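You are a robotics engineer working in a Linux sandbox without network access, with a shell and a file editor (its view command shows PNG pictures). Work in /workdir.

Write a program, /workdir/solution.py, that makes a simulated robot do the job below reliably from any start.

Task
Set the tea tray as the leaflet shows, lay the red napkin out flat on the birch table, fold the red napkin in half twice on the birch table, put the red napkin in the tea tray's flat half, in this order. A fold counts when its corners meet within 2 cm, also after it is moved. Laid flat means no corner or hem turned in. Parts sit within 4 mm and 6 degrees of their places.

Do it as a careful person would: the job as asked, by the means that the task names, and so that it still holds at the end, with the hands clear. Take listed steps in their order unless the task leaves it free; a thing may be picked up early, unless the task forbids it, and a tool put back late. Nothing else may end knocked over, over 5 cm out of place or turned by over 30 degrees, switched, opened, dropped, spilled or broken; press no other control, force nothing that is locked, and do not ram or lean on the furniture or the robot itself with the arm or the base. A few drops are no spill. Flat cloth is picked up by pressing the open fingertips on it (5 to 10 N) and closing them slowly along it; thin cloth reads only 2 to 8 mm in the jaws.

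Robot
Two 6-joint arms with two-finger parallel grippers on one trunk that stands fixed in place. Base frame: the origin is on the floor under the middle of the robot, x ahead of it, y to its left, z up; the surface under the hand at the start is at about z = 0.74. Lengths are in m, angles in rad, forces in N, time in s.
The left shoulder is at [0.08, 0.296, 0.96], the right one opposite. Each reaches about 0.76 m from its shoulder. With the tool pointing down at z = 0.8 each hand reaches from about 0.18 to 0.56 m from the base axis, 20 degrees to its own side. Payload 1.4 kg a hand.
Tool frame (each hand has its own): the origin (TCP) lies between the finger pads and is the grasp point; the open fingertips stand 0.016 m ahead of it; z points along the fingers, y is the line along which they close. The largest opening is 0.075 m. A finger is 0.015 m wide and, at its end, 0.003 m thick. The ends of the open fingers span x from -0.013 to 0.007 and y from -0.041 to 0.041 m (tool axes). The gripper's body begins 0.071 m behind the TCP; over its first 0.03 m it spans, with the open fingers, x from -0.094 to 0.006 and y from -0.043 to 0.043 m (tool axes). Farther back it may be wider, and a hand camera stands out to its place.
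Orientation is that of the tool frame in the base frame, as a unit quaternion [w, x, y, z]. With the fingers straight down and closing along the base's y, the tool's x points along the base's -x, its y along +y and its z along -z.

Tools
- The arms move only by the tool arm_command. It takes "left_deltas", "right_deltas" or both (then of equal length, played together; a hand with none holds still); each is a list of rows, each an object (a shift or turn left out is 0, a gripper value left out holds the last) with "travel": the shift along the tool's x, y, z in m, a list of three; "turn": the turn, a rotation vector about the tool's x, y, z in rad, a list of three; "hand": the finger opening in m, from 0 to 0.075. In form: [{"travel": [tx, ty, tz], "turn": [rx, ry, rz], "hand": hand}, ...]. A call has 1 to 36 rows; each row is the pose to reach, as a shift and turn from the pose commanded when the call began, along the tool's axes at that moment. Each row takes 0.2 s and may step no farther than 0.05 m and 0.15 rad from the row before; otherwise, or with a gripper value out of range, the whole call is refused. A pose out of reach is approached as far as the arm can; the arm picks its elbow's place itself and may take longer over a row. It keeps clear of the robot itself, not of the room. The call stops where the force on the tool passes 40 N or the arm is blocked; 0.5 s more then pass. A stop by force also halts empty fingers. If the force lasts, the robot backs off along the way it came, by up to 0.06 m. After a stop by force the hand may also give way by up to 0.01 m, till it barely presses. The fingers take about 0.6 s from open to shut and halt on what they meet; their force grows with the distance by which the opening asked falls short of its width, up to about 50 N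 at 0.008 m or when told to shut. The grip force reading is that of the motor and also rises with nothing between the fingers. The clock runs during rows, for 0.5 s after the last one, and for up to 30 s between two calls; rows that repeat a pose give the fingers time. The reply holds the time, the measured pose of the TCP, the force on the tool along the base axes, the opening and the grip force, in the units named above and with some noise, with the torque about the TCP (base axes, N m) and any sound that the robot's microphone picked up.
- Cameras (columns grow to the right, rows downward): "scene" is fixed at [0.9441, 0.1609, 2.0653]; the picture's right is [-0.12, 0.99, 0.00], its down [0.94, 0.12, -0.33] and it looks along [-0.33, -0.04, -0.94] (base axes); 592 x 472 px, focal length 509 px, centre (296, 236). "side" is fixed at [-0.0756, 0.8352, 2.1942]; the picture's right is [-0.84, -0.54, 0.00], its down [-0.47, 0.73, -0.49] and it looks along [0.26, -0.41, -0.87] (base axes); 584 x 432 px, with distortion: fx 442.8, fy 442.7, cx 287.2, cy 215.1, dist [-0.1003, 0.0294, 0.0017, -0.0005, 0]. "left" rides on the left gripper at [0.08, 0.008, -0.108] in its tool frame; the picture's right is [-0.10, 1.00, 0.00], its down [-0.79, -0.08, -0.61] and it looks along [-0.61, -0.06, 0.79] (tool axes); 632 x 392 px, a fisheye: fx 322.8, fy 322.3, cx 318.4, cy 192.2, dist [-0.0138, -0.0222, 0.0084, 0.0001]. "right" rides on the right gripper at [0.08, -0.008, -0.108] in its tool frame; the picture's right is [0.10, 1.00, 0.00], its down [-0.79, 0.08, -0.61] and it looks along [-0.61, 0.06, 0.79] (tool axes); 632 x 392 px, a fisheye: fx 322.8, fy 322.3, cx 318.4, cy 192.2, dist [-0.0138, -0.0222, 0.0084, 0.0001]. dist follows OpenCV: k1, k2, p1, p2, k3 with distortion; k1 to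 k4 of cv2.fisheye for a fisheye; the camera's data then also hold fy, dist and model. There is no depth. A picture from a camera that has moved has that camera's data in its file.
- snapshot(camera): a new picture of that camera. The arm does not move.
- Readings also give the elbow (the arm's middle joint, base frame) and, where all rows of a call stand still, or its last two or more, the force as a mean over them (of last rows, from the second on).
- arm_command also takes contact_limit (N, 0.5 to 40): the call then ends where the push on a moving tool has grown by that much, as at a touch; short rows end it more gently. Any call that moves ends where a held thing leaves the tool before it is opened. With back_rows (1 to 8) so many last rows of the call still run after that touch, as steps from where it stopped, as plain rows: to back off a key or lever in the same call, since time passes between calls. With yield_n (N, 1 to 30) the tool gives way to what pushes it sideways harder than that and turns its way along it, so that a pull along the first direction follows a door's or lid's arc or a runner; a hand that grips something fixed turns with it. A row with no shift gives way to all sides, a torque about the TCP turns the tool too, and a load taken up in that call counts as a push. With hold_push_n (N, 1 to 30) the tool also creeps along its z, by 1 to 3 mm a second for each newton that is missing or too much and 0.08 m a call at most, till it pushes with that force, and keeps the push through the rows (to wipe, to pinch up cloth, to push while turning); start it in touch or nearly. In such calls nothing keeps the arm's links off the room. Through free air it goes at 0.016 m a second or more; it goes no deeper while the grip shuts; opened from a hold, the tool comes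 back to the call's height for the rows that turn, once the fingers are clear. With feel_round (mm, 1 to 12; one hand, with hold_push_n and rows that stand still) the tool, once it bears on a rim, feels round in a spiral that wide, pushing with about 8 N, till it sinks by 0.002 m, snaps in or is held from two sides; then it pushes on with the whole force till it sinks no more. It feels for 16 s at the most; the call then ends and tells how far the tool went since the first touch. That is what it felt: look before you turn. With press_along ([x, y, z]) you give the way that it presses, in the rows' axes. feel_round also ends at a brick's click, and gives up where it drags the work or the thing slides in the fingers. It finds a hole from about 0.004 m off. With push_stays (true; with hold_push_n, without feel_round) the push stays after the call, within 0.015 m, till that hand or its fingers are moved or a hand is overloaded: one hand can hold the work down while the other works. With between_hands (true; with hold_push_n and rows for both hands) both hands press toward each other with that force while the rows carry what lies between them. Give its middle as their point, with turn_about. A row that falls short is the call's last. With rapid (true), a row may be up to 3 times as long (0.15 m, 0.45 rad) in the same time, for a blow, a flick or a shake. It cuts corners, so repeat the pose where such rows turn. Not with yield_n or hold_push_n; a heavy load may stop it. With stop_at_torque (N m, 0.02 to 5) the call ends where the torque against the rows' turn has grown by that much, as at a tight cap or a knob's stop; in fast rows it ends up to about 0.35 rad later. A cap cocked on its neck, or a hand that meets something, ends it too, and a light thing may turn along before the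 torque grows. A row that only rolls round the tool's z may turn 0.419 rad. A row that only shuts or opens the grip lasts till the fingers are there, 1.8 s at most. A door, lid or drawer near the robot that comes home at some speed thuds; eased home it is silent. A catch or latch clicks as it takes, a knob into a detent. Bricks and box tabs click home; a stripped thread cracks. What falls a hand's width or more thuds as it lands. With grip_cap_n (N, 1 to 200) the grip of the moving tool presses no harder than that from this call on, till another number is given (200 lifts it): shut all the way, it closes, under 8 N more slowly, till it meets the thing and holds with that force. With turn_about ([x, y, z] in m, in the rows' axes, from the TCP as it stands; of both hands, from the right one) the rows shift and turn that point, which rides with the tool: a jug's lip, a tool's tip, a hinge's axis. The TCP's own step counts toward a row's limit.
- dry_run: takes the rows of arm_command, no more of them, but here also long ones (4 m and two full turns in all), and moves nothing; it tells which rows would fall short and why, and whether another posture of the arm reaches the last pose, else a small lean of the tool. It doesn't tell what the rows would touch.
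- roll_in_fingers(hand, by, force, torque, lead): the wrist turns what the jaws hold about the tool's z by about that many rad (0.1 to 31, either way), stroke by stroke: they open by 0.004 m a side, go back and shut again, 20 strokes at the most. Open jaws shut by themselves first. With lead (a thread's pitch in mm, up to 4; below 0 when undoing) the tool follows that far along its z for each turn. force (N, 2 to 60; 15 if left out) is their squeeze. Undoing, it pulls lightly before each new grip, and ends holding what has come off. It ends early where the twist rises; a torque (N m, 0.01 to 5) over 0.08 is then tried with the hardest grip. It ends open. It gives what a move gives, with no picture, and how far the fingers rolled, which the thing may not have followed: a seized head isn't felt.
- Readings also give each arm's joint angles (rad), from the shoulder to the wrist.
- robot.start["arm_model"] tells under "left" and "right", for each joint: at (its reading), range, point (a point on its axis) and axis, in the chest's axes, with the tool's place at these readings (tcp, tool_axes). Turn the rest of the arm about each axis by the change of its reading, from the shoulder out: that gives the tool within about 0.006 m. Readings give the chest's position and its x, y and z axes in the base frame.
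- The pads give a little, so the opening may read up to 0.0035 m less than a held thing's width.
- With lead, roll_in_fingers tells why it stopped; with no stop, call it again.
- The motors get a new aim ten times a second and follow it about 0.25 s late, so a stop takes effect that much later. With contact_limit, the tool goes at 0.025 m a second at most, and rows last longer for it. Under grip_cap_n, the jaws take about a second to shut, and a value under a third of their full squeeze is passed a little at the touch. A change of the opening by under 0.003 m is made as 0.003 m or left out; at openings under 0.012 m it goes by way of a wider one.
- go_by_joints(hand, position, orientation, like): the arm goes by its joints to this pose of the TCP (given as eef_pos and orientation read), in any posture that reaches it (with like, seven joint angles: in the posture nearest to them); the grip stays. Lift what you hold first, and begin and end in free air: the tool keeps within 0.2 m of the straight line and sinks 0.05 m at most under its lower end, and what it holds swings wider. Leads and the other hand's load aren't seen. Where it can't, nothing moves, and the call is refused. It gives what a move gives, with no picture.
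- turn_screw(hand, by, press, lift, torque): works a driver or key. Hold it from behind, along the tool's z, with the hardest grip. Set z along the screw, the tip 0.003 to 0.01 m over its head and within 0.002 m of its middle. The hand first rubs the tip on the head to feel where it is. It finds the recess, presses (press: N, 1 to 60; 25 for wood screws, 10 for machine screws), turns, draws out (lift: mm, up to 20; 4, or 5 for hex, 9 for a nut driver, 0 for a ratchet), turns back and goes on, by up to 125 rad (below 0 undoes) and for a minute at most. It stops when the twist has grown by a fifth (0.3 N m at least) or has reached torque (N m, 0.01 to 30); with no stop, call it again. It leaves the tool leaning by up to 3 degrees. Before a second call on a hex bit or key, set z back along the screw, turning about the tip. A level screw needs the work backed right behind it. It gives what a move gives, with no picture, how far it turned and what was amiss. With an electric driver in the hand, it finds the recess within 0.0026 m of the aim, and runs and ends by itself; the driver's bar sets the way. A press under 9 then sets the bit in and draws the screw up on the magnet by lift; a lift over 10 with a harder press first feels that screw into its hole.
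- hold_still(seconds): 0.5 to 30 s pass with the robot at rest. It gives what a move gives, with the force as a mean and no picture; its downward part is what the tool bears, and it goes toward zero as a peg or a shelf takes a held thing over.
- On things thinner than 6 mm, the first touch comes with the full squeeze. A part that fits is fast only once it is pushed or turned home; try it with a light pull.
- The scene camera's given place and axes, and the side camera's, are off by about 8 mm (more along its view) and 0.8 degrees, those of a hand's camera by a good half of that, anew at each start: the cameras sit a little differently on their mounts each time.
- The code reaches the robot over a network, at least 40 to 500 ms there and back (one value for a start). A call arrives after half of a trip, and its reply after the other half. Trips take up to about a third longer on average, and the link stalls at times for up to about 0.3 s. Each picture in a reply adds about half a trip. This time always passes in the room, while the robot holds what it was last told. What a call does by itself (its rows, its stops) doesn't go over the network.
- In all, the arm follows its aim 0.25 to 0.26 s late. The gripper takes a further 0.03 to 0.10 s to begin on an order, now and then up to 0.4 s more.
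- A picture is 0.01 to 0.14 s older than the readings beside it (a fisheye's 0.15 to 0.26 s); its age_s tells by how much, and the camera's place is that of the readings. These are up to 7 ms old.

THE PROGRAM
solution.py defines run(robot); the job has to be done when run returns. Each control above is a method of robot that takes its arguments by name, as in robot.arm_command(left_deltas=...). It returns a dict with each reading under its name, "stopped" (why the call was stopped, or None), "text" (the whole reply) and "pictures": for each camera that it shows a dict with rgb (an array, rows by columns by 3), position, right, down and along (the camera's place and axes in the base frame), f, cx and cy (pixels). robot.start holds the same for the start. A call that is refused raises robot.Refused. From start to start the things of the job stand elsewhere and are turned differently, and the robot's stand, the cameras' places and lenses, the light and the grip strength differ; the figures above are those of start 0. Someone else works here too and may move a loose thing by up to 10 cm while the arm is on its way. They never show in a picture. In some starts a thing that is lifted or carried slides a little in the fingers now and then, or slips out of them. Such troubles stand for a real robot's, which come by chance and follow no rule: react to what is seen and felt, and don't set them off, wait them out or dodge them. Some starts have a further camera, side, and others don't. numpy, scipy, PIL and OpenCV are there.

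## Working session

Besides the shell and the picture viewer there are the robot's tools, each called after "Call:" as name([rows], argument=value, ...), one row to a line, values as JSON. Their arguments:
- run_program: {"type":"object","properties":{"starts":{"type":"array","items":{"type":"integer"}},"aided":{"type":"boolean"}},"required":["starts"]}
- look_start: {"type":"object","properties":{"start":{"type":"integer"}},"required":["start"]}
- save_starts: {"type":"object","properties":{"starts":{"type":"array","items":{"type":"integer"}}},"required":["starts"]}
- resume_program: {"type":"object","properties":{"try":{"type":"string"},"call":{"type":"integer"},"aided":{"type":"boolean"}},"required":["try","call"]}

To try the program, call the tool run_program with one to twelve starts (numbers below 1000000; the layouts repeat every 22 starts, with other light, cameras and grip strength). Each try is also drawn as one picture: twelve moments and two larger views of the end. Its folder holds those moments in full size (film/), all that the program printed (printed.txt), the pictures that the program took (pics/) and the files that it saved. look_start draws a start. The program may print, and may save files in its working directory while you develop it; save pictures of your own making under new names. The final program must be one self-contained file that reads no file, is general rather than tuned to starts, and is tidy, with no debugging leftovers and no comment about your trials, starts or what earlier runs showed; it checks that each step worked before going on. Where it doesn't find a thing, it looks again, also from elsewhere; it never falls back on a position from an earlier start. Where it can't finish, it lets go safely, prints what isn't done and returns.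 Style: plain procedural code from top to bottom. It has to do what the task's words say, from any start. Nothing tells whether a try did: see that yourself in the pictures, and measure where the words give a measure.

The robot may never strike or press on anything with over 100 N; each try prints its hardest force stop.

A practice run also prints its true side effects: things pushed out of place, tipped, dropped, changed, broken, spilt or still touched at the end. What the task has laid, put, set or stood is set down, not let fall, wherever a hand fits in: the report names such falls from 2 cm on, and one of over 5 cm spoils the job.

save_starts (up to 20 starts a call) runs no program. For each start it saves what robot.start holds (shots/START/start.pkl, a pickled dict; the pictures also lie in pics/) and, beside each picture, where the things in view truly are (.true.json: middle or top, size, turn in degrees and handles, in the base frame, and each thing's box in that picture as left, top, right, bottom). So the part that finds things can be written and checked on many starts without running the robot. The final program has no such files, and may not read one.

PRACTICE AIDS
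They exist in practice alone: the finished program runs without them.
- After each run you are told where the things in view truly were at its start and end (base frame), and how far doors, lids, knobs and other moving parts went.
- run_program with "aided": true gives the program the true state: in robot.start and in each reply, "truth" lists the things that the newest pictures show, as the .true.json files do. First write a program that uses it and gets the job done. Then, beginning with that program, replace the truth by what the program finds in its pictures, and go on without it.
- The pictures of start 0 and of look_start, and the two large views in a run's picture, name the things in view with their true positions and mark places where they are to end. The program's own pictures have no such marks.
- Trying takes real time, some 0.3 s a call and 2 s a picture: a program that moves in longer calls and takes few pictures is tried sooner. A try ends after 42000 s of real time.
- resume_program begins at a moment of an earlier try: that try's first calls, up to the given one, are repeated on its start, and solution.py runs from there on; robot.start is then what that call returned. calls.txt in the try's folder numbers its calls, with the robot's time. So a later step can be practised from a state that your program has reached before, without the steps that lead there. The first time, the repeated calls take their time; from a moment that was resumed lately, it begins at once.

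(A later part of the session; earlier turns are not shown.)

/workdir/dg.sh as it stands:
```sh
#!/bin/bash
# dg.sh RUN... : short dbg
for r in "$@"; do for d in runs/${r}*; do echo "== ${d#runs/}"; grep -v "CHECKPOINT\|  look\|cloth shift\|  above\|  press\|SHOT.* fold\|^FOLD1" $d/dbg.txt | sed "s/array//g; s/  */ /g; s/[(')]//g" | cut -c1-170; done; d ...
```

```bash
cd /workdir && cat src/f_hands.py
```

```text
# ---------------------------------------------------------------- planning moves with cloth

PINCH = 0.055                              # the opening from which a pleat is taken up
STROKE = 0.004                             # the opening with which cloth is stroked
STIFFNESS = np.array([340, 350, 350, 35, 18, 12])       # of the joints, in N m per rad
GIVE = 0.00015                             # of the links, in m per N


def fingertips(spot, azimuth, lean, level=0.0):
    """The tool's pose when its fingertips are `level` over a spot of the table."""
    axes = tool(azimuth, lean)
    return pose((spot[0], spot[1], TABLE_Z + level) - axes @ (np.clip(0.04 * lean, -0.006, 0.007), 0, TIP), axes)


TURNS, LEANS = (values.ravel() * DEG for values in np.meshgrid(np.arange(0, 360, 15), np.r_[-30:41:10, 48]))
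SLIDING = 2 * np.maximum(np.abs(LEANS) - 12 * DEG, 0) ** 2       # the fault of fingers that slide as they press
BODY_POINTS = np.vstack([HAND_POINTS[HAND_POINTS[:, 2] < -0.02], box_corners((-0.08, -0.005), (-0.035, 0.035), (-0.2,))])
# Balls (x, y, z, radius) that hold a hand and its camera.
HAND_BALLS = np.vstack([(-0.003, 0, 0.002, 0.016), (-0.012, 0, -0.025, 0.025), (-0.028, 0, -0.052, 0.033),
                        np.c_[box_corners((-0.022, -0.066), (-0.018, 0.018), (-0.095,)), [0.032] * 4],
                        (-0.044, 0, -0.13, 0.045), (0.025, 0, -0.12, 0.015), (0.05, 0, -0.12, 0.015), (0.088, 0, -0.118, 0.025)])


def arm_balls(w, hand, frames):
    """Balls that hold an arm from its elbow on, for each of many tool poses: their middles and radii."""
    arm = w["arms"][hand]
    swing, lift, elbow, bend = solve_joints(arm, frames).T[:4, :, None]
    out, pitch = np.c_[toward(arm["signs"][0] * swing[:, 0]), 0 * swing], bend + lift + elbow - np.pi / 2
    wrist = at_each(frames, arm["wrist"][None])[:, 0]
    knuckle = wrist - arm["link"] * (np.cos(pitch) * out - np.sin(pitch) * UP)
    elbow = (arm["base"] + arm["shoulder"][0] * out + arm["shoulder"][2] * UP
             + arm["upper"] * (np.sin(lift) * out + np.cos(lift) * UP))
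    links = np.concatenate([np.linspace(elbow, knuckle, 6, axis=1), np.linspace(wrist, knuckle, 2, False, axis=1)], 1)
    return np.concatenate([links, at_each(frames, HAND_BALLS[:, :3])], 1), np.r_[[0.048] * 8, HAND_BALLS[:, 3]]


def apart_marks(w, frames):
    """Marks for how far the arms keep apart, with each of the left one's tool poses and each of the right one's."""
    (left, radii), (right, _) = (arm_balls(w, hand, np.array(frames[hand])) for hand in HANDS)
    gaps = cdist(left.reshape(-1, 3), right.reshape(-1, 3)).reshape(len(left), len(radii), len(right), len(radii))
    return ((gaps - radii).min(3) - radii[:, None]).min(1) / 0.025 - 0.7


def pose_marks(w, hand, frames):
    """Marks for tool poses: 1 where the arm is well within its range and clear of things, below 0 where it isn't."""
    points = at_each(frames, BODY_POINTS)
    x, y, z = np.moveaxis(apply(inverse(on_table(w["places"]["table"])), points), -1, 0)
    leaflet, bench = np.max([-x, -0.18 - y, z - 0.28], 0).min(-1), np.maximum(y + TABLE[1] + 0.08, z - 0.2).min(-1)
    gaps = np.min([clearance(w, points), plate_clearance(points), leaflet, bench], 0)
    return np.minimum(np.minimum(joint_room(w, hand, frames) / 0.12, gaps / 0.012), 1)


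TIP_POSES = np.array([fingertips((0, 0), turn + np.pi / 2, lean, -TABLE_Z) for turn, lean in zip(TURNS, LEANS)])


def tool_choices(w, hand, spot, closing=0.0, level=0.0, roll=(0, 0, 0), which=slice(None)):
    """Poses with the fingertips on a spot, for each lean and each turn from a closing direction; and their marks."""
    frames = pose(np.r_[spot, TABLE_Z + level], rot(roll) @ rot(closing * UP)) @ TIP_POSES[which]
    return frames, pose_marks(w, hand, frames) - 0.3 * LEANS[which] ** 2


def stances(w, spots, closings, faults, level=0.0, roll=(0, 0, 0)):
    """The likeliest of each hand's tool choices, given their faults: indices, poses, and a mark for each pair.

    A hand with no spot stays where it is.
    """
    indices, frames, marks = {}, {}, {}
    for hand in HANDS:
        indices[hand], frames[hand], marks[hand] = np.zeros(1, int), aim(w, hand)[None], np.ones(1)
        if hand in spots:
            which = np.flatnonzero(faults[hand] < 1)
            poses, worth = tool_choices(w, hand, spots[hand], closings[hand], level, roll, which)
            best = np.argsort(faults[hand][which] - worth)[:max(1, min(40, np.sum(worth > 0)))]
            indices[hand], frames[hand], marks[hand] = which[best], poses[best], worth[best]
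    return indices, frames, np.minimum(np.minimum.outer(marks["left"], marks["right"]), apart_marks(w, frames))


def reaching(w, hand, target):
    """A pose in the air, with the fingers pointed farther outward if the arm needs that."""
    tip = apply(target, UP * TIP)
    axis = unit(np.cross(tip - w["arms"][hand]["base"], UP))
    pitches = np.arange(0, 80, 5) * DEG
    poses = np.tile(pose(-tip) @ target, (len(pitches), 1, 1))
    poses[:, :3] = Rotation.from_rotvec(pitches[:, None] * axis).as_matrix() @ poses[:, :3]
    poses[:, :3, 3] += tip
    return poses[(pose_marks(w, hand, poses) - 0.5 * pitches).argmax()]


def routes_of(w, starts, ends, turn, trail, steps):
    """Poses that take the hands from `starts` to `ends`, turning round each other by `turn`.

    A step is the share of the way, a shift along `trail` and a rise.
    """
    first, last = (np.mean([frame[:3, 3] for frame in frames.values()], 0) for frames in (starts, ends))
    return {hand: [starts[hand]] + [reaching(
        w, hand, pose(first + share * (last - first) + np.r_[ahead * trail, up], rot(share * turn * UP))
        @ between(pose(-first) @ starts[hand], inverse(pose(last, rot(turn * UP))) @ ends[hand], share))
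        for share, ahead, up in steps] for hand in starts}


def route_mark(w, routes):
    """A mark for moving one or both hands through their lists of poses."""
    count = max(map(len, routes.values()))
    apart_mark = np.diag(apart_marks(w, {hand: routes.get(hand, [aim(w, hand)] * count) for hand in HANDS})).min()
    return min(apart_mark, *(pose_marks(w, hand, np.array(route)).min() for hand, route in routes.items()))


def plan_carry(w, spots, closings, choices, strictness, level=0.008):
    """The best way to take cloth at `spots` (one per hand) and bring it to one of `choices`.

    A choice is its worth, the hands' spots and closing directions at the end, the cloth's turn, the direction in
    which it trails, the rotation vector by which the fingers are then tilted, and the steps of the route.
    `strictness` weighs the left and the right hand's keeping to their closing directions, and not twisting the cloth.
    Returns a mark and the routes.
    """
    askew = {hand: weight * wrapped(TURNS, np.pi) ** 2 + SLIDING for hand, weight in zip(HANDS, strictness)}
    twisted = strictness[2] * wrapped(TURNS - TURNS[:, None]) ** 2 + 0.05 * (LEANS - LEANS[:, None]) ** 2
    taken, firsts, taking = stances(w, spots, closings, askew)
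    pairs = np.argwhere(taking > 0)
    best = (-np.inf, None)
    for worth, ends, directions, turn, trail, tilt, steps in sorted(choices, key=lambda choice: -choice[0]):
        if not len(pairs) or worth + taking.max() <= best[0]:
            break
        faults = {hand: (hand in spots) * (askew[hand][:, None] + twisted)[taken[hand]] for hand in HANDS}
        laid, lasts, laying = stances(w, ends, directions, {hand: faults[hand].min(0) for hand in ends}, level, tilt)
        left, right = (faults[hand][:, laid[hand]][pairs[:, side]] for side, hand in enumerate(HANDS))
        worths = worth - (left[:, :, None] + right[:, None]) / 2
        hopes = worths + np.minimum(taking[taking > 0][:, None, None], np.where(laying > 0, laying, -np.inf))
        for _ in range(3):
            pair, *last = where = np.unravel_index(hopes.argmax(), hopes.shape)
            if hopes[where] <= best[0]:
                break
            routes = routes_of(w, *({hand: frames[hand][picks[HANDS.index(hand)]] for hand in spots}
                                    for frames, picks in ((firsts, pairs[pair]), (lasts, last))), turn, trail, steps)
            mark = route_mark(w, routes)
            if mark > 0 and min(hopes[where], worths[where] + mark) > best[0]:
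                best = (min(hopes[where], worths[where] + mark), routes)
            alike = [abs(wrapped(TURNS[taken[hand][pairs[:, side]]] - TURNS[taken[hand][pairs[pair, side]]])) < 0.8
                     for side, hand in enumerate(HANDS)]
            hopes[alike[0] & alike[1]] = -np.inf
    return best


def plan_slide(w, paths, closings=None):
    """The best routes for sliding fingertips through lists of spots on the table, and a mark for them.

    `closings` gives the direction in which the fingers are to close at each spot.
    """
    count, frames, marks = max(map(len, paths.values())), {}, {}
    faults = SLIDING / 2 + 0.1 * LEANS ** 2 + bool(closings) * wrapped(TURNS, np.pi) ** 2
    for hand in HANDS:
        frames[hand], marks[hand] = np.tile(aim(w, hand), (count, 1, 1, 1)), np.ones(1)
        if hand in paths:
            poses, worths = zip(*(tool_choices(w, hand, *stop) for stop in zip(paths[hand], closings or [0] * count)))
            worth = np.min(worths, 0)
            worth = np.where(worth > -0.1, 0.1 * worth + np.minimum(worth, 0.5) - faults, -np.inf)
            best = np.argsort(-worth)[:60]
            frames[hand], marks[hand] = np.array(poses)[:, best], worth[best]
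    gaps = np.min([apart_marks(w, {hand: frames[hand][stop] for hand in HANDS}) for stop in range(count)], 0)
    pairs = np.minimum(np.where(gaps > 0, gaps, -np.inf), np.minimum.outer(*marks.values())) + 0.01 * np.add.outer(*marks.values())
    picks = dict(zip(HANDS, np.unravel_index(pairs.argmax(), pairs.shape)))
    return pairs.max(), {hand: list(frames[hand][:, picks[hand]]) for hand in paths}


def go_high(w, targets, width, level=TRAVEL_Z):
    """Take hands to their poses by the high route: together, or one by one where they might meet. True if they are there."""
    for way in ((1, 0, 0), (0, 1, 0.5), (1, 1, 1), None):
        routes = {hand: high_route(w, hand, target, level) for hand, target in targets.items()}
        turns = [list(routes)]
        if len(routes) > 1:
            marks = np.minimum(apart_marks(w, {hand: [aim(w, hand)] + routes[hand] for hand in HANDS}), 2)
            orders = [np.diag(marks), np.r_[marks[:, 0], marks[-1]], np.r_[marks[0], marks[:, -1]]]
            turns = [turns, [["left"], ["right"]], [["right"], ["left"]]][np.argmax([order.mean() for order in orders])]
        if all([move_hands(w, {hand: routes[hand] for hand in turn}, grips={hand: width for hand in turn}, rest=1)
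                for turn in turns]):
            return True
        for hand in targets if way else ():
            outward = np.multiply(way, (1, np.sign(w["arms"][hand]["base"][1]), 1))
            move(w, hand, shifted(aim(w, hand), 0.04 * outward), speed=0.08)
    return False


# ---------------------------------------------------------------- handling cloth

def settle(w, hands=HANDS):
    come_to_rest(w)
    w["commanded"].update({hand: read_pose(w, hand) for hand in hands})


def tip_of(frame):
    return apply(frame, UP * TIP)


def has_cloth(w, hand):
    return 0.0009 < opening(w, hand) < 0.02


def cloth_shift(w, view, red, spot):
    """How far the cloth round a spot lies from where a map has it, as a picture shows it; also how well that fits."""
    xs, ys = map_axes(w)
    row, column = int((spot[0] - xs[0]) / CELL), int((spot[1] - ys[0]) / CELL)
    seen = np.pad(red_map(w, view), 100)[row + 60:row + 141, column + 60:column + 141]
    known = np.pad(red, 100)[row + 35:row + 166, column + 35:column + 166]
    fits = cv2.matchTemplate(known, seen, cv2.TM_CCORR) / max(1, np.abs(seen).sum())
    shifts = -grid((25 * CELL, CELL), (25 * CELL, CELL))
    best = np.argmax(fits.ravel() - np.linalg.norm(shifts, axis=1))
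    return shifts[best], fits.ravel()[best]


def hover(w, targets, red, width, smooth=False):
    """Bring the fingertips over their poses on the cloth. Returns the poses as corrected by a look, or None if the
    cloth isn't as the map has it. A `smooth` napkin's outline tells each hand exactly where it is."""
    if not go_high(w, {hand: shifted(target, 0.06 * UP) for hand, target in targets.items()}, width):
        return None
    come_to_rest(w)
    targets, hems = dict(targets), hems_of(napkin_outline(w, red))
    for hand, target in targets.items():
        view = look(w, hand, *[hems] * smooth)
        shift, fits = cloth_shift(w, view, red, tip_of(target))
        print("  cloth shift", hand, np.round(shift * 1000), round(float(fits), 2), round(overlap(w, view, red), 2))  #DBG
        if fits < 0.7 or smooth and overlap(w, view, red) < 0.6:
            return None
        targets[hand] = target if smooth else shifted(target, np.r_[shift, 0])
    for level in (0.025, 0.011)[:1 + smooth]:
        if not move_hands(w, {hand: [shifted(target, level * UP)] for hand, target in targets.items()}, 0.04):
            return None
        settle(w, targets)
    return targets


def overlap(w, view, red):
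    """The share of the napkin, in a picture or on a map, on which the two agree."""
    seen = red_map(w, view)
    either = (seen * red != 0) & (np.maximum(seen, red) > 0)
    return np.sum(either & (seen == red)) / max(1, either.sum())


def pressing(w, hand, frame, force):
    """The pose to ask for so that fingertips that touch the table in a pose press straight down on it."""
    arm = w["arms"][hand]
    q = solve_joints(arm, frame)
    heights = np.array([tip_of(forward(arm, q + step)[0])[2] for step in 1e-4 * np.eye(7, 6)])
    bent = forward(arm, q - force * (heights[:6] - heights[6]) / 1e-4 / STIFFNESS)[0]
    return shifted(bent @ inverse(forward(arm, q)[0]) @ frame, -GIVE * force * UP)


def pinch(w, targets, forces, drifts):
    """Press the open fingertips on the cloth, from just over it, and close them slowly along it.

    The hands move by `drifts` as they close.
    """
    touching = dict(targets)
    print("  above", {hand[0]: np.round((tip_of(hand_pose(w, hand)) - tip_of(targets[hand])) * 1000, 1) for hand in targets})  #DBG
    for share in (0.5, 1, 1):
        move_hands(w, {hand: [pressing(w, hand, frame, share * forces[hand])] for hand, frame in touching.items()},
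                   0.03, rest=2)
        for hand, frame in touching.items():
            rise = tip_of(hand_pose(w, hand))[2] + GIVE * share * forces[hand] - tip_of(frame)[2]
            touching[hand] = shifted(frame, rise * UP)
        print("  press", {hand[0]: (np.round((tip_of(hand_pose(w, hand)) - tip_of(targets[hand])) * 1000, 1), w["reading"][hand + "_ft_force"][2], round(float(np.arcsin(hand_pose(w, hand)[2, 1]) / DEG), 1)) for hand in targets})  #DBG
    pressed, wide = {hand: aim(w, hand) for hand in targets}, {hand: opening(w, hand) for hand in targets}
    for share in np.r_[np.linspace(0, 1, 8)[1:], 1]:
        play(w, {hand: [shifted(frame, share * drifts[hand])] for hand, frame in pressed.items()},
             {hand: (1 - share) * wide[hand] for hand in targets}, grip_cap_n=200)
    print("  pinch", {hand[0]: (opening(w, hand), np.round((tip_of(hand_pose(w, hand)) - tip_of(targets[hand])) * 1000, 1)) for hand in targets})  #DBG
    move_hands(w, {hand: [shifted(frame, drifts[hand] + 0.003 * UP)] for hand, frame in touching.items()}, 0.05)


def withdraw(w, hands, width=0.02):
    """Open the fingers a little and draw them back from the cloth."""
    play(w, {hand: [aim(w, hand)] * 2 for hand in hands}, {hand: max(width, opening(w, hand)) for hand in hands})
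    routes = {}
    for hand in hands:
        ways = unit(np.linspace(-aim(w, hand)[:3, 2], UP + (0.4, 0, 0), 6))
        frames = near_poses(aim(w, hand), 0.05 * ways)
        routes[hand] = [frames[np.argmax(np.minimum(pose_marks(w, hand, frames), 0.5) - 0.02 * np.arange(6))]]
    move_hands(w, routes, speed=0.06)
    settle(w, hands)


def let_down(w, hands, trail, width=0.04):
    """Let go of a crease: the finger on the side where the cloth trails stays, the other one moves away over the table."""
    shares, paths = np.linspace(0, 1, 6)[1:], {}
    for hand in hands:
        closing = aim(w, hand)[:3, 1]
        away = np.r_[-np.sign(closing[:2] @ trail) * closing[:2], abs(closing[2])]
        paths[hand] = [shifted(aim(w, hand), share * width / 2 * away) for share in shares]
    play(w, paths, {hand: shares * width for hand in hands})
    withdraw(w, hands)


def open_on_table(w, hand, outward=(0, 0)):
    """Let a pleat go by opening the fingers while they press on it, which spreads it out again."""
    here, shares = aim(w, hand), np.r_[np.zeros(7), np.linspace(0, 1, 5)]
    play(w, {hand: [shifted(here, np.r_[outward, 0] * share) for share in shares]}, {hand: shares * PINCH},
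         hold_push_n=4, press_along=(-here[2, :3]).tolist())


def take_cloth(w, red, routes, forces, width=PINCH, smooth=False, give=0):
    """Pinch the cloth where the routes begin. True if each hand holds it; else it is left lying."""
    middle = np.mean([tip_of(route[0]) for route in routes.values()], 0)
    drifts = {hand: give * unit(middle - tip_of(route[0])) for hand, route in routes.items()}
    targets = hover(w, {hand: shifted(route[0], -drifts[hand]) for hand, route in routes.items()}, red, width, smooth)
    if targets is None:
        return False
    pinch(w, targets, forces, drifts)
    if holding(w, routes):
        return True
    for hand in routes:
        open_on_table(w, hand)
    withdraw(w, list(routes))
    return False


def slide(w, red, options, closings=None):
    """Press fingertips on the cloth and slide it along the table. Of the `options`, each a list of spots per hand,
    an early one that is well within reach is taken. With `closings` the fingers are open. True if it was done."""
    plans = [plan_slide(w, paths, closings) for paths in options]
    mark, routes = plans[np.argmax([plan[0] - 0.03 * rank for rank, plan in enumerate(plans)])]
    print("  slide", round(mark, 2), describe(routes), {h[0]: np.round(table_coords(w, [apply(p, UP * TIP)[:2] for p in r]), 2).tolist() for h, r in routes.items()})  #DBG
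    width = OPEN if closings else STROKE
    targets = mark > -np.inf and hover(w, {hand: route[0] for hand, route in routes.items()}, red, width)
    if not targets or not move_hands(w, {hand: [shifted(targets[hand], 0.006 * UP)] for hand in routes}, 0.04):
        return False
    for hand, route in routes.items():
        lagging = route[:-1] + [shifted(route[-1], 0.01 * unit(route[-1][:3, 3] - route[-2][:3, 3]))]
        routes[hand] = [shifted(step, (aim(w, hand) - route[0])[:3, 3]) for step in lagging]
    length = sum(max(apart(*route[leg:leg + 2])[0] for route in routes.values()) for leg in range(len(lagging) - 1))
    paths = rows_along(routes, max(0.04, length / 5))
    done = play(w, {hand: routes[hand][:1] * 7 + path[:29] for hand, path in paths.items()}, hold_push_n=3)
    withdraw(w, list(routes), width)
    return done


def span(w, where):
    return np.subtract(*(apply(where(w, hand), UP * TIP) for hand in HANDS))


def pull_taut(w, routes, lag):
    """Part the hands till the cloth holds them back by `lag`; returns the routes, kept that far apart."""
    settle(w)
    for _ in range(7):
        step = 0.007 * unit(span(w, aim))
        move_hands(w, {hand: [shifted(aim(w, hand), side * step)] for hand, side in zip(HANDS, (1, -1))}, 0.05, rest=3)
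        if np.linalg.norm(span(w, aim)) - np.linalg.norm(span(w, hand_pose)) > lag or not holding(w, HANDS):
            break
    planned = np.subtract(*(apply(routes[hand][-1], UP * TIP) for hand in HANDS))
    step = (unit(planned) * np.linalg.norm(span(w, aim)) - planned) / 2
    print("  taut", _, np.round(np.linalg.norm([span(w, aim), span(w, hand_pose), planned], axis=1) * 1000))  #DBG
    return {hand: [shifted(frame, side * step) for frame in routes[hand]] for hand, side in zip(HANDS, (1, -1))}


def holding(w, hands):
    return all(has_cloth(w, hand) for hand in hands)


def carry(w, routes, speed, lag=0):
    """Follow routes with the cloth, pulling it taut at their highest step. True if it was held all the way.

    If it slips from one hand, the other still lays it down.
    """
    top = 1 + max(range(len(routes["left" if "left" in routes else "right"])),
                  key=lambda index: round(min(apply(route[index], UP * TIP)[2] for route in routes.values()), 2) + index * 1e-4)
    done = move_hands(w, {hand: route[1:top] for hand, route in routes.items()}, speed, rest=2)
    routes = {hand: route[top:] for hand, route in routes.items()}
    if lag and holding(w, routes):
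        routes = pull_taut(w, routes, lag)
    shot(w, "hang", list(routes))  #DBG
    for _ in range(3):
        if move_hands(w, routes, 0.8 * speed, rest=2):
            return done and holding(w, routes)
        done, routes = False, {hand: route[-1:] for hand, route in routes.items()}
    return False
```

```bash
cd /workdir && cat src/g_lay.py src/h_fold.py
```

```text
# ---------------------------------------------------------------- laying the napkin flat

MIDDLE = -0.295                            # the napkin is worked on this far from the table's middle line
LAYING = [(0.1, 0, 0.05), (0.4, 0.1, 0.16), (0.7, 0.2, 0.23), (1, 0.31, 0.255), (1, 0.23, 0.18), (1, 0.15, 0.1),
          (1, 0.075, 0.035), (1, 0, 0)]


def table_spot(w, ahead, aside):
    """A spot given by its distance from the table's near edge and from its middle line."""
    return apply(on_table(w["places"]["table"]), (ahead - TABLE[0], aside, 0))[:2]


def table_coords(w, spots):
    """The distances of spots from the table's near edge and from its middle line."""
    return turned(np.asarray(spots) - w["places"]["table"][:2], -w["places"]["table"][2]) + (TABLE[0], 0)


def rim_of(middle, angle, halves):
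    """Points round a rectangle."""
    points = grid((1, 0.25), (1, 0.25))
    return middle + turned(points[np.abs(points).max(1) == 1] * halves, angle)


def free_room(w, spots):
    """How far some spots keep from the tray, the drying board and the leaflet; and from the table's edges."""
    tray, board, table = (turned(spots - w["places"][name][:2], -w["places"][name][2]) for name in ("tray", "board", "table"))
    things = [np.max(np.abs(tray) - TRAY, -1), np.max(np.abs(board) - BOARD, -1), np.max((0, -0.18) - table, -1)]
    return np.min(things), np.min(np.array(TABLE) - np.abs(table))


def crease_spots(middle, across, reach):
    """The hands' spots on a line: the left hand's to the left, as seen along the direction `across`."""
    return {hand: middle + side * reach * toward(across + np.pi / 2) for hand, side in zip(HANDS, (1, -1))}


def crease_mark(w, middle, across, reach):
    """How well the hands can take the two ends of a crease."""
    askew = {hand: 30 * wrapped(TURNS, np.pi) ** 2 + SLIDING for hand in HANDS}
    which, _, marks = stances(w, crease_spots(middle, across, reach), {hand: across for hand in HANDS}, askew)
    return np.max(marks - np.add.outer(*(askew[hand][which[hand]] for hand in HANDS)) / 2)


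def tipped(trail, angle):
    """The rotation vector that tilts fingers which point down toward a direction."""
    return angle * np.cross(np.r_[toward(trail), 0], UP)


def plan_lay(w, spots, closings):
    """The best way to hang the napkin up by spots on two opposite hems, whichever hand takes which, and to draw it over
    the table till the part above the hands is past the near edge: a mark and the routes."""
    plans, ahead = [], w["places"]["table"][2]
    for hands in (HANDS, HANDS[::-1]):
        taken = dict(zip(hands, spots))
        turn = wrapped(ahead - bearing(taken["left"] - taken["right"]) + np.pi / 2)
        choices = [(-0.3 * (hands != HANDS) - 3 * abs(aside) - 0.3 * abs(tip_over),
                    crease_spots(table_spot(w, -0.012, MIDDLE + aside), ahead, SIDE / 2 - 0.015),
                    {hand: ahead for hand in HANDS}, turn, toward(ahead), tipped(ahead, tip_over), LAYING)
                   for aside, tip_over in grid((0.02, 0.02), (30 * DEG, 15 * DEG))]
        plans.append(plan_carry(w, taken, dict(zip(hands, closings)), choices, (4, 4, 1), 0.032))
    return max(plans, key=lambda plan: plan[0])


def lay_by_hem(w, red, routes):
    """Hang the napkin up and draw it down onto the table. False if it couldn't be taken."""
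    if not take_cloth(w, red, routes, {hand: 7 for hand in routes}):
        return False
    along = unit(routes["left"][-1][:3, 3] - routes["right"][-1][:3, 3])
    slack = {hand: route[:1] + [shifted(step, -0.02 * side * along) for step in route[1:]]
             for (hand, route), side in zip(sorted(routes.items()), (1, -1))}
    carry(w, slack, 0.15, 0.014)
    shot(w, "laid", HANDS)  #DBG
    withdraw(w, HANDS, 0.03)
    return True


def full_square(outline):
    """The corners that the napkin would have if all of its outline that isn't turned in stayed where it is."""
    def corners_of(x):
        return x[:2] + np.array([(0, 0), (1, 0), (1, 1), (0, 1)]) @ toward(x[2:]) * SIDE

    def misfit(x):
        gaps = beyond(corners_of(x), outline) / 0.003
        return np.r_[np.where(gaps > 0, gaps / 2, np.tanh(gaps / 2)), (x[3] - x[2] - np.pi / 2) / DEG / 2]

    corners = four_corners(outline)
    starts = [np.r_[corner, angle, angle + np.pi / 2] for corner, side in zip(corners, bearing(sides_of(corners)))
              for angle in (side, side - 8 * DEG)]
    return corners_of(min((least_squares(misfit, start, max_nfev=30) for start in starts), key=lambda found: found.cost).x)


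def is_flat(outline):
    """Whether an outline is that of the whole napkin: four full, straight hems that end in sharp corners."""
    corners = four_corners(outline)
    sharp = corner_marks(outline)[0][(tips_of(outline)[:, None] + np.arange(-4, 5)) % len(outline)].max(1)
    return (max(cdist(corners, outline).min(1).max(), np.abs(beyond(corners, outline)).max()) < 0.0135
            and sharp.min() > 0.16 and np.linalg.norm(sides_of(corners), axis=1).min() > SIDE - 0.011)


def near_side(w, outline):
    """The left and the right end of the side that is nearest to the robot."""
    points = full_square(outline) if area_of(outline) > 0.75 * SIDE ** 2 else outline
    ahead, aside = table_coords(w, points).T
    return np.array([points[np.argmax(side * aside - 1.2 * ahead)] for side in (1, -1)])


def spread(w, red, outline):
    """Draw a heap out by the near corner on its roomier side."""
    marks, inward = corner_marks(outline)
    ahead, aside = table_coords(w, outline).T
    side = np.sign(MIDDLE - aside.mean())
    corner = max(likely_corners(outline), key=lambda index: marks[index] + 8 * (side * aside[index] - ahead[index]))
    path = [outline[corner] + 0.028 * toward(inward[corner]), table_spot(w, 0.075, MIDDLE - 0.025 + 0.17 * side)]
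    slide(w, red, [{hand: path} for hand in HANDS])


def push_over_edge(w, red, outline, depth, back):
    """With a hand near each side, `depth` behind the near hem, stretch the napkin and slide that hem over the table's
    edge, where what is turned under falls open. With `back`, draw it up again."""
    ends, options = near_side(w, outline), []
    along = unit(ends[0] - ends[1])
    behind, aside = cross(outline - ends.mean(0), along), (outline - ends.mean(0)) @ along
    for depth in depth - np.array([0, 0.02, 0.04]):
        sides = aside[np.abs(behind - min(depth, 0.7 * behind.max())) < 0.004]
        sides = np.array([sides.max() - 0.04, sides.min() + 0.04])
        stretch = np.clip(0.12 - (sides[0] - sides[1]) / 2, 0.005, 0.03)
        options.append({hand: [ends.mean(0) + side * along + depth * turned(along, -np.pi / 2)]
                        + [table_spot(w, ahead, MIDDLE + side + sign * stretch) for ahead in [0.03] + back * [depth + 0.04]]
                        for hand, side, sign in zip(HANDS, sides, (1, -1))})
    return slide(w, red, options)


def draw_up(w, red, outline, dip):
    """Take the napkin near its far side, let it down over the table's edge by `dip` more, and draw it up onto the table."""
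    ahead, aside = table_coords(w, outline).T
    far = ahead[np.abs(aside - aside.mean()) < 0.045]
    far, corners = far[far > ahead.mean()].min(), four_corners(outline)
    askew = wrapped(bearing(sides_of(corners)[np.argmax((corners + sides_of(corners) / 2)[:, 0])]), np.pi / 2)
    askew *= area_of(outline) > 0.7 * SIDE ** 2
    paths = [[table_spot(w, far - inset, aside.mean()), table_spot(w, max(0.04, far - inset - dip), aside.mean()),
              table_spot(w, min(SIDE + 0.045, far + 0.115) - inset, MIDDLE)] for inset in (0.055, 0.08, 0.105)]
    slide(w, red, [{"right": path} for path in paths], [np.pi / 2 + askew, np.pi / 2, np.pi / 2])


def stroke_out(w, red, outline, corner):
    """Stroke the napkin out toward a place that it doesn't reach: that draws out pleats and what is turned over."""
    nearest = outline[np.linalg.norm(outline - corner, axis=1).argmin()]
    way = unit(corner - nearest + 0.02 * unit(corner - outline.mean(0)))
    ends = [nearest + far * way for far in np.arange(0, min(0.07, 1.3 * np.linalg.norm(corner - nearest)), 0.005)]
    end = [end for end in ends if min(free_room(w, end[None])) > 0.02][-1:]
    if end:
        slide(w, red, [{hand: [nearest - inset * way] + end} for inset in (0.014, 0.03) for hand in HANDS])


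def lay_by_best_hem(w, red, outline, inset):
    """Lay the napkin by one of the hems that its outline suggests. False if none could be taken.

    The fingers take the hems on either side of it, clear of the corners, whose tips would stay bent.
    """
    best = (-np.inf, None)
    for mark, first, second in likely_hems(outline)[:4]:
        stretches = outline[(np.array([[first], [second]]) + np.outer((-1, 1), np.arange(12, 39))) % len(outline)]
        closings = bearing(stretches[:, -1] - stretches[:, 0])
        worth, routes = plan_lay(w, stretches.mean(1) + inset * toward(closings + (-np.pi / 2, np.pi / 2)), closings)
        print("  hem", round(mark, 2), np.round(table_coords(w, outline[[first, second]]), 2).tolist(), round(worth, 2), routes and describe(routes))  #DBG
        if routes:
            best = max(best, (max(worth, -1) + 4 * mark, routes), key=lambda plan: plan[0])
    return bool(best[1]) and lay_by_hem(w, red, best[1])


def shake_out(w, red, spot):
    """Lift the napkin by its top layer at a spot, so that its folds fall open, and draw it down again."""
    trails = w["places"]["table"][2] + np.array([-45, 45]) * DEG
    choices = [(0, table_spot(w, 0.09, MIDDLE - 0.15 * np.sin(trail)), trail) for trail in trails]
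    steps = [(0.1, 0, 0.05), (0.5, 0.12, 0.2), (1, 0.24, 0.3), (1, 0.12, 0.15), (1, 0, 0)]
    _, routes = max((plan_carry(w, {hand: spot}, {hand: 0}, [(worth, {hand: end}, {hand: 0}, 0, toward(trail), 0 * UP, steps)
                                                             for worth, end, trail in choices], (0, 0, 0.3), 0.015)
                     for hand in HANDS), key=lambda plan: plan[0])
    print("  shake", round(_, 2), routes and describe(routes))  #DBG
    if routes and take_cloth(w, red, routes, {hand: 6 for hand in routes}):
        carry(w, routes, 0.15)
        withdraw(w, list(routes), 0.03)


def lay_flat(w):
    """Lay the napkin out till it is flat. Returns its map and its outline."""
    done = []
    for _ in range(20):
        red, outline = see_napkin(w)
        area, square = area_of(outline) / SIDE ** 2, full_square(outline)
        square = square[np.argsort(square[:, 0])]
        lacks = cdist(square, outline).min(1)
        since = done[len(done) - done[::-1].index("lay"):] if "lay" in done else done
        shot(w, "flat", w["fixed"][:1]); checkpoint(w, "flat%d" % _); corners = four_corners(outline)  #DBG
        print("FLAT", done[-1:], round(area, 3), np.round(np.linalg.norm(sides_of(corners), axis=1) * 1000), np.round(cdist(corners, outline).min(1) * 1000), round(np.abs(beyond(corners, outline)).max() * 1000), "lacks", np.round(lacks * 1000))  #DBG
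        if done[-1:] == ["push"] or done[-1:] != ["spread"] and table_coords(w, outline)[:, 0].min() < 0.004:
            draw_up(w, red, outline, (done[-1:] == ["push"]) * (0.07 + 0.05 * (since.count("push") > 1)))
            done.append("draw")
        elif is_flat(outline):
            return red, outline
        elif area < 0.42 and "spread" not in since[-2:]:
            spread(w, red, outline)
            done.append("spread")
        elif area > 0.75 and lacks[2:].max() < 0.016 and since.count("push") < 2:
            if lacks.max() > 0.045 and "stroke" not in since[-2:]:
                stroke_out(w, red, outline, square[lacks.argmax()])
                done.append("stroke")
            else:
                push_over_edge(w, red, outline, 0.085, False)
                done.append("push")
        elif done[-1:] in (["comb"], ["draw"]):
            done.append("lay" if lay_by_best_hem(w, red, outline, 0.015 + 0.006 * ("miss" in since)) else "miss")
        else:
            push_over_edge(w, red, outline, 0.12, True)
            done.append("comb")


# ---------------------------------------------------------------- folding

BITE = 0.018                               # a pleat reaches this far up between the fingers
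HANG = SIDE / 2 - BITE                     # how far the hems hang below the fingertips


def lifted_to(far):
    """Steps that lift cloth by its crease till it hangs free, and carry it to `far` from where it is to end."""
    high = HANG + 0.035
    return [(0, 0, 0.4 * high), (0, 0, 0.8 * high)] + [(share, share * far, high) for share in (0.25, 0.5, 0.75, 1)]


def first_fold_places(w):
    """Ways to lay the first fold: the crease is drawn toward the robot's left, and some way on so that no hem stays
    rolled under. Each is (worth, the crease's middle, the direction across it, trailing sign, tip-over, steps)."""
    steps = lifted_to(0.2) + [(1, 0.19, HANG + 0.01), (1, 0.12, 0.075), (1, 0.055, 0.01), (1, 0, 0)]
    places = []
    for ahead, aside, across in grid((0.08, 0.02), (0.09, 0.03), (15 * DEG, 15 * DEG)) + (0.16, -0.25, -60 * DEG):
        middle = table_spot(w, ahead, aside)
        things, edges = free_room(w, rim_of(middle + 0.04 * toward(across), across, (SIDE / 4 + 0.04, SIDE / 2)))
        if things > 0.005 and edges > -0.07:
            worth = crease_mark(w, middle, across + np.pi / 2, SIDE / 4 - 0.01)
            worth += 0.5 * aside - 5 * max(0, 0.025 - things) - 3 * max(0, 0.01 - edges)
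            places.append((worth, middle - (SIDE / 4 - BITE) * toward(across), across, 1, 35 * DEG, steps))
    return places


def second_fold_places(w):
    """Ways to lay the second fold: it is drawn up over the table's near edge, which sweeps all four layers back."""
    places = []
    for ahead, aside, across, tip_over in grid((0.03, 0.015), (0.06, 0.03), (15 * DEG, 15 * DEG), (20 * DEG, 20 * DEG)):
        ahead, across, tip_over = ahead + 0.15, across + 15 * DEG, tip_over + 10 * DEG
        crease = table_spot(w, ahead, aside - 0.24)
        things, edges = free_room(w, rim_of(crease - (SIDE / 4 - BITE) * toward(across), across, (SIDE / 4, SIDE / 4)))
        behind = min(0.045 + SIDE / 4 * np.sin(across), table_spot(w, 0, aside - 0.24)[0] - PLATE[0] - 0.022)
        far = (ahead + behind) / np.cos(across)
        if things > 0.01 and behind > 0.02 + SIDE / 4 * np.sin(across):
            worth = 0.2 * tip_over - across + 2 * aside - 10 * max(0, 0.005 - edges) - 5 * max(0, 0.04 - things)
            steps = lifted_to(far) + [(1, far, HANG - 0.03), (1, 0.02, 0.02), (1, 0, 0)]
            places.append((worth, crease, across, -1, tip_over, steps))
    return places


def middle_line(middles, first, inset):
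    """The hands' spots on the line from the middle of a side to the middle of the opposite one."""
    left, right = middles[first], middles[first - 2]
    along = unit(left - right)
    return {"left": left - inset[0] * along, "right": right + inset[1] * along}


def plan_fold(w, lines, places):
    """The best way to fold along one of `lines` (the hands' spots on it) onto one of `places`: a mark and the routes."""
    plans = []
    for spots in lines:
        along = spots["left"] - spots["right"]
        closing, reach = bearing(along) - np.pi / 2, np.linalg.norm(along) / 2
        choices = [(worth, crease_spots(middle, across, reach), {hand: across for hand in HANDS},
                    wrapped(across - closing), sign * toward(across), tipped(across, sign * tip_over), steps)
                   for worth, middle, across, sign, tip_over, steps in places]
        plans.append(plan_carry(w, spots, {hand: closing for hand in HANDS}, choices, (30, 30, 3)))
    return max(plans, key=lambda plan: plan[0])


def fold(w, red, lines, places, forces, lag):
    """Lift the napkin by a middle line and lay it down with both halves trailing. True if that went as planned."""
    mark, routes = plan_fold(w, lines, places)
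    print("  fold", round(mark, 2), routes and describe(routes))  #DBG
    if not routes or not take_cloth(w, red, routes, forces, smooth=True):
        return False
    done = carry(w, routes, 0.1, lag)
    w["crease"] = [tip_of(hand_pose(w, hand))[:2] for hand in HANDS]
    let_down(w, HANDS, (tip_of(routes["left"][-2]) - tip_of(routes["left"][-1]))[:2])
    return done


def first_fold(w, red, outline):
    lines = [middle_line(side_middles(outline), first, (0.018, 0.018)) for first in range(4)]
    return fold(w, red, lines, first_fold_places(w), {"left": 8, "right": 8}, 0.012)


def creased_side(w, outline):
    """Which side of the folded napkin is the crease that the hands last held."""
    return np.linalg.norm(side_middles(outline) - np.mean(w["crease"], 0), axis=1).argmin()


def second_fold(w, red, outline):
    line = middle_line(side_middles(outline), creased_side(w, outline), (0.012, 0.006))
    return fold(w, red, [line], second_fold_places(w), {"left": 10, "right": 16}, 0)


# ---------------------------------------------------------------- putting the napkin in the tray

def tray_places(w, inward, inset, high):
    """Ways to draw the folded napkin by its closed corner over the tray's near right corner into the flat half."""
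    tray = w["places"]["tray"]
    trail = tray[2] - 135 * DEG
    steps = [(0, 0, 0.5 * high), (0.3, 0.08, high), (1, 0.27, high), (1, 0.2, high), (1, 0.1, 0.7 * high), (1, 0.03, 0.02), (1, 0, 0)]
    places = []
    for short in (0, 0.008, 0.016):
        corner = apply(on_table(tray), (TRAY_INSIDE[0] - 0.014 - short, INSERT_EDGE - 0.014 - short, 0))[:2]
        places += [(-20 * short - 0.3 * np.linalg.norm(tilt), {"left": corner + inset * toward(trail)}, {"left": trail + np.pi / 2},
                    wrapped(trail - inward), toward(trail), tilt, steps)
                   for tilt in (tipped(trail + np.pi / 2, angle * DEG) for angle in (0, 15, 30))]
    return places


def put_in_tray(w, red, outline, inset=0.025, high=0.07, force=5):
    corners = four_corners(outline)
    closed = np.linalg.norm(corners - w["crease"][0], axis=1).argmin()
    inward = unit(corners[closed - 2] - corners[closed])
    mark, routes = plan_carry(w, {"left": corners[closed] + inset * inward}, {"left": bearing(inward) + np.pi / 2},
                              tray_places(w, bearing(inward), inset, high), (30, 30, 3), TRAY_FLOOR + 0.005)
    print("  to tray", round(mark, 2), routes and describe(routes))  #DBG
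    if not routes or not take_cloth(w, red, routes, {"left": force}, OPEN, True):
        return False
    shot(w, "taken", ["left"])  #DBG
    done = carry(w, routes, 0.08)
    shot(w, "laid", ["left"])  #DBG
    withdraw(w, ["left"], 0.035)
    return done
```

```bash
cd /workdir && ./dg.sh 067 068 069; python3 t55.py 067,068,069 took,hang,out,back,down,free,fold2 7 .6 ; cat t55.py
```

```text
== 067_start208
 fold 0.03 {l: [-58, 30, -90, 30], r: [77, 40, 45, 40]}
 !! 27 350.2 [stopped in row 1 right hand: the held thing left the tool; the commanded pose is now the measured one]
 pinch {l: 0.0023, [18.1, 3.2, -4. ], r: 0.0027, [ 2.1, 3.3, -2.3]}
SHOT 31 took t 354 open 0.43 top 30 sides [283, 17, 290, 4] diag [293, 280] z [1, 3, 14, 1] w [23, 27]
SHOT 34 hang t 359 open 0.08 top 316 sides [279, 19, 296, 24] diag [295, 281] z [32, 303, 316, 25] w [23, 27]
SHOT 37 out t 366 open 0.21 top 160 sides [194, 19, 211, 20] diag [199, 207] z [1, 147, 160, 1] w [23, 27]
SHOT 41 back t 371 open 0.19 top 78 sides [58, 19, 78, 19] diag [70, 68] z [1, 54, 66, 1] w [23, 27]
 corner left [ 7. -37.] true 
 corner right [15. 32.] true [[33.0, 27.0], [52.0, 13.0], [43.0, 2.0], [16.0, 36.0]]
 !! 45 374.9 [stopped in row 13 right hand: the force on the tool passed its limit at 48 N the readings are from after the stop hand on the other arm; the commanded pose 
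SHOT 46 down t 375 open 0.18 top 47 sides [11, 17, 29, 20] diag [26, 26] z [0, 2, 13, 6] w [23, 23]
 at [[-15.0, 7.0], [-14.0, 18.0], [-4.0, 26.0], [1.0, -2.0]]
SHOT 55 free t 386 open 0.2 top 45 sides [23, 11, 42, 18] diag [32, 35] z [1, 7, 6, 1] w [600, 597]
FOLD2 10:22 20:32 21:11 30:18 31:35 32:41 [131. 150. 120. 139.] 17 0.182
 at [[-6.0, 0.0], [-4.0, 22.0], [3.0, 31.0], [9.0, -10.0]]
== 068_start198
 fold -0.0 {l: [-54, 30, -90, 30], r: [81, 40, 45, 40]}
 !! 25 361.9 [stopped in row 1 right hand: the held thing left the tool; the commanded pose is now the measured one]
 !! 27 365.4 [stopped in row 1 right hand: the held thing left the tool; the commanded pose is now the measured one]
 pinch {l: 0.0022, [18.5, 6.6, 0.4], r: 0.0026, [ 2.5, 4.7, -0.5]}
SHOT 31 took t 369 open 0.45 top 26 sides [294, 7, 291, 11] diag [298, 287] z [2, 13, 16, 1] w [22, 26]
SHOT 34 hang t 375 open 0.07 top 320 sides [296, 7, 281, 27] diag [301, 276] z [23, 316, 320, 43] w [22, 22]
SHOT 37 out t 382 open 0.26 top 164 sides [185, 6, 198, 27] diag [185, 199] z [1, 161, 164, 1] w [22, 22]
SHOT 42 back t 390 open 0.25 top 70 sides [67, 7, 70, 27] diag [71, 69] z [1, 63, 66, 1] w [22, 22]
 corner left [17. -9.] true 
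 corner right [ 39. -14.] true [[64.0, -5.0], [45.0, 12.0], [40.0, 8.0], [40.0, -18.0]]
SHOT 47 down t 394 open 0.25 top 33 sides [21, 8, 23, 27] diag [27, 24] z [0, 15, 19, 1] w [22, 26]
 at [[-26.0, -8.0], [-12.0, -11.0], [-7.0, -8.0], [-4.0, 6.0]]
SHOT 55 free t 406 open 0.26 top 32 sides [23, 4, 19, 27] diag [26, 21] z [1, 15, 15, 1] w [596, 596]
FOLD2 10:22 20:25 21:3 30:27 31:20 32:19 [153. 143. 156. 156.] 4 0.24
 at [[-24.0, -10.0], [-6.0, -9.0], [-3.0, -7.0], [-3.0, 6.0]]
== 069_start207
 fold 0.05 {l: [-67, 40, -90, 40], r: [68, 30, 45, 30]}
 !! 26 307.1 [stopped in row 1 right hand: the held thing left the tool; the commanded pose is now the measured one]
 pinch {l: 0.0028, [19.2, 2.7, 2.2], r: 0.0025, [ 2.6, 3.1, -0.4]}
SHOT 31 took t 312 open 0.45 top 23 sides [299, 4, 301, 1] diag [302, 298] z [2, 3, 3, 1] w [28, 22]
SHOT 34 hang t 317 open 0.08 top 309 sides [293, 4, 302, 19] diag [294, 301] z [14, 306, 307, 5] w [25, 22]
SHOT 37 out t 323 open 0.27 top 157 sides [229, 5, 235, 21] diag [226, 237] z [1, 156, 157, 1] w [25, 22]
SHOT 41 back t 328 open 0.26 top 75 sides [79, 5, 86, 21] diag [77, 89] z [1, 56, 57, 1] w [25, 22]
 corner left [-18. -21.] true 
 corner right [-28. 6.] true [[-13.0, 16.0], [43.0, 12.0], [40.0, 10.0], [-24.0, -3.0]]
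SHOT 46 down t 332 open 0.19 top 44 sides [16, 4, 10, 22] diag [18, 14] z [0, 4, 4, 1] w [25, 22]
 at [[-12.0, -11.0], [-11.0, 4.0], [-8.0, 6.0], [2.0, 7.0]]
SHOT 54 free t 341 open 0.21 top 41 sides [27, 8, 18, 21] diag [22, 25] z [1, 6, 8, 1] w [598, 605]
FOLD2 10:27 20:22 21:8 30:21 31:25 32:18 [171. 134. 159. 133.] 27 0.201
 at [[6.0, -31.0], [-1.0, -5.0], [5.0, -10.0], [21.0, -16.0]]
# t55.py RUN_startK,.. tags : hand picture or top view (true corners) at SHOTs
from dv import *
import sys,dv
ims=[];L=[]
def top(w,v,T,left,res=.0013):
    tb=w['places']['table']; xs=tb[0]+np.arange(0.02,-.45,-res); ys=tb[1]+np.arange(left,left-.47,-res)
    im=np.clip(top_view(v,v['rgb'],xs,ys,.004),0,255).astype(np.uint8).copy()
    P=lambda p:(int((ys[0]-p[1])/res),int((xs[0]-p[0])/res))
    if 'red napkin' in T:
        c=apply(on_table(tb)@inverse(on_table(np.r_[T['birch table']['top'][:2],0])),T['red napkin']['own_corners'])
        for i,p in enumerate(c):
            cv2.circle(im,P(p),2,(0,255,255),-1); cv2.putText(im,str(i),np.add(P(p),[(-12,-4),(4,-4),(4,12),(-12,12)][i]).tolist(),0,.45,(0,255,255),1)
    return im
for d in sum([sorted(glob.glob(f'runs/{r}*')) for r in sys.argv[1].split(',')],[]):
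    run=d[5:]; log=load(run)
    for l in open(d+'/dbg.txt'):
        if l.startswith('SHOT') and l.split()[2] in sys.argv[2].split(','):
            c=int(l.split()[1]); w=state(run,c); tag=l.split()[2]
            while c<len(log) and log[c][0]=='snapshot':
                v=view_at(w,log,c); c+=1
                if v['name'] in HANDS: im=cv2.resize(np.uint8(255*(v['rgb'][:,120:512]/255)**.75),(362,362),interpolation=cv2.INTER_AREA)
                else: im=top(w,v,v['truth'],.37 if tag=='tray' else -.03)
                ims.append(im); L.append(f'{run[:3]} {run[9:]} {tag}')
                if v['name'] not in HANDS: break
    dv._L.clear()
sheet(ims,'a',int(sys.argv[3]) if len(sys.argv)>3 else 4,float(sys.argv[4]) if len(sys.argv)>4 else 1,L)
```

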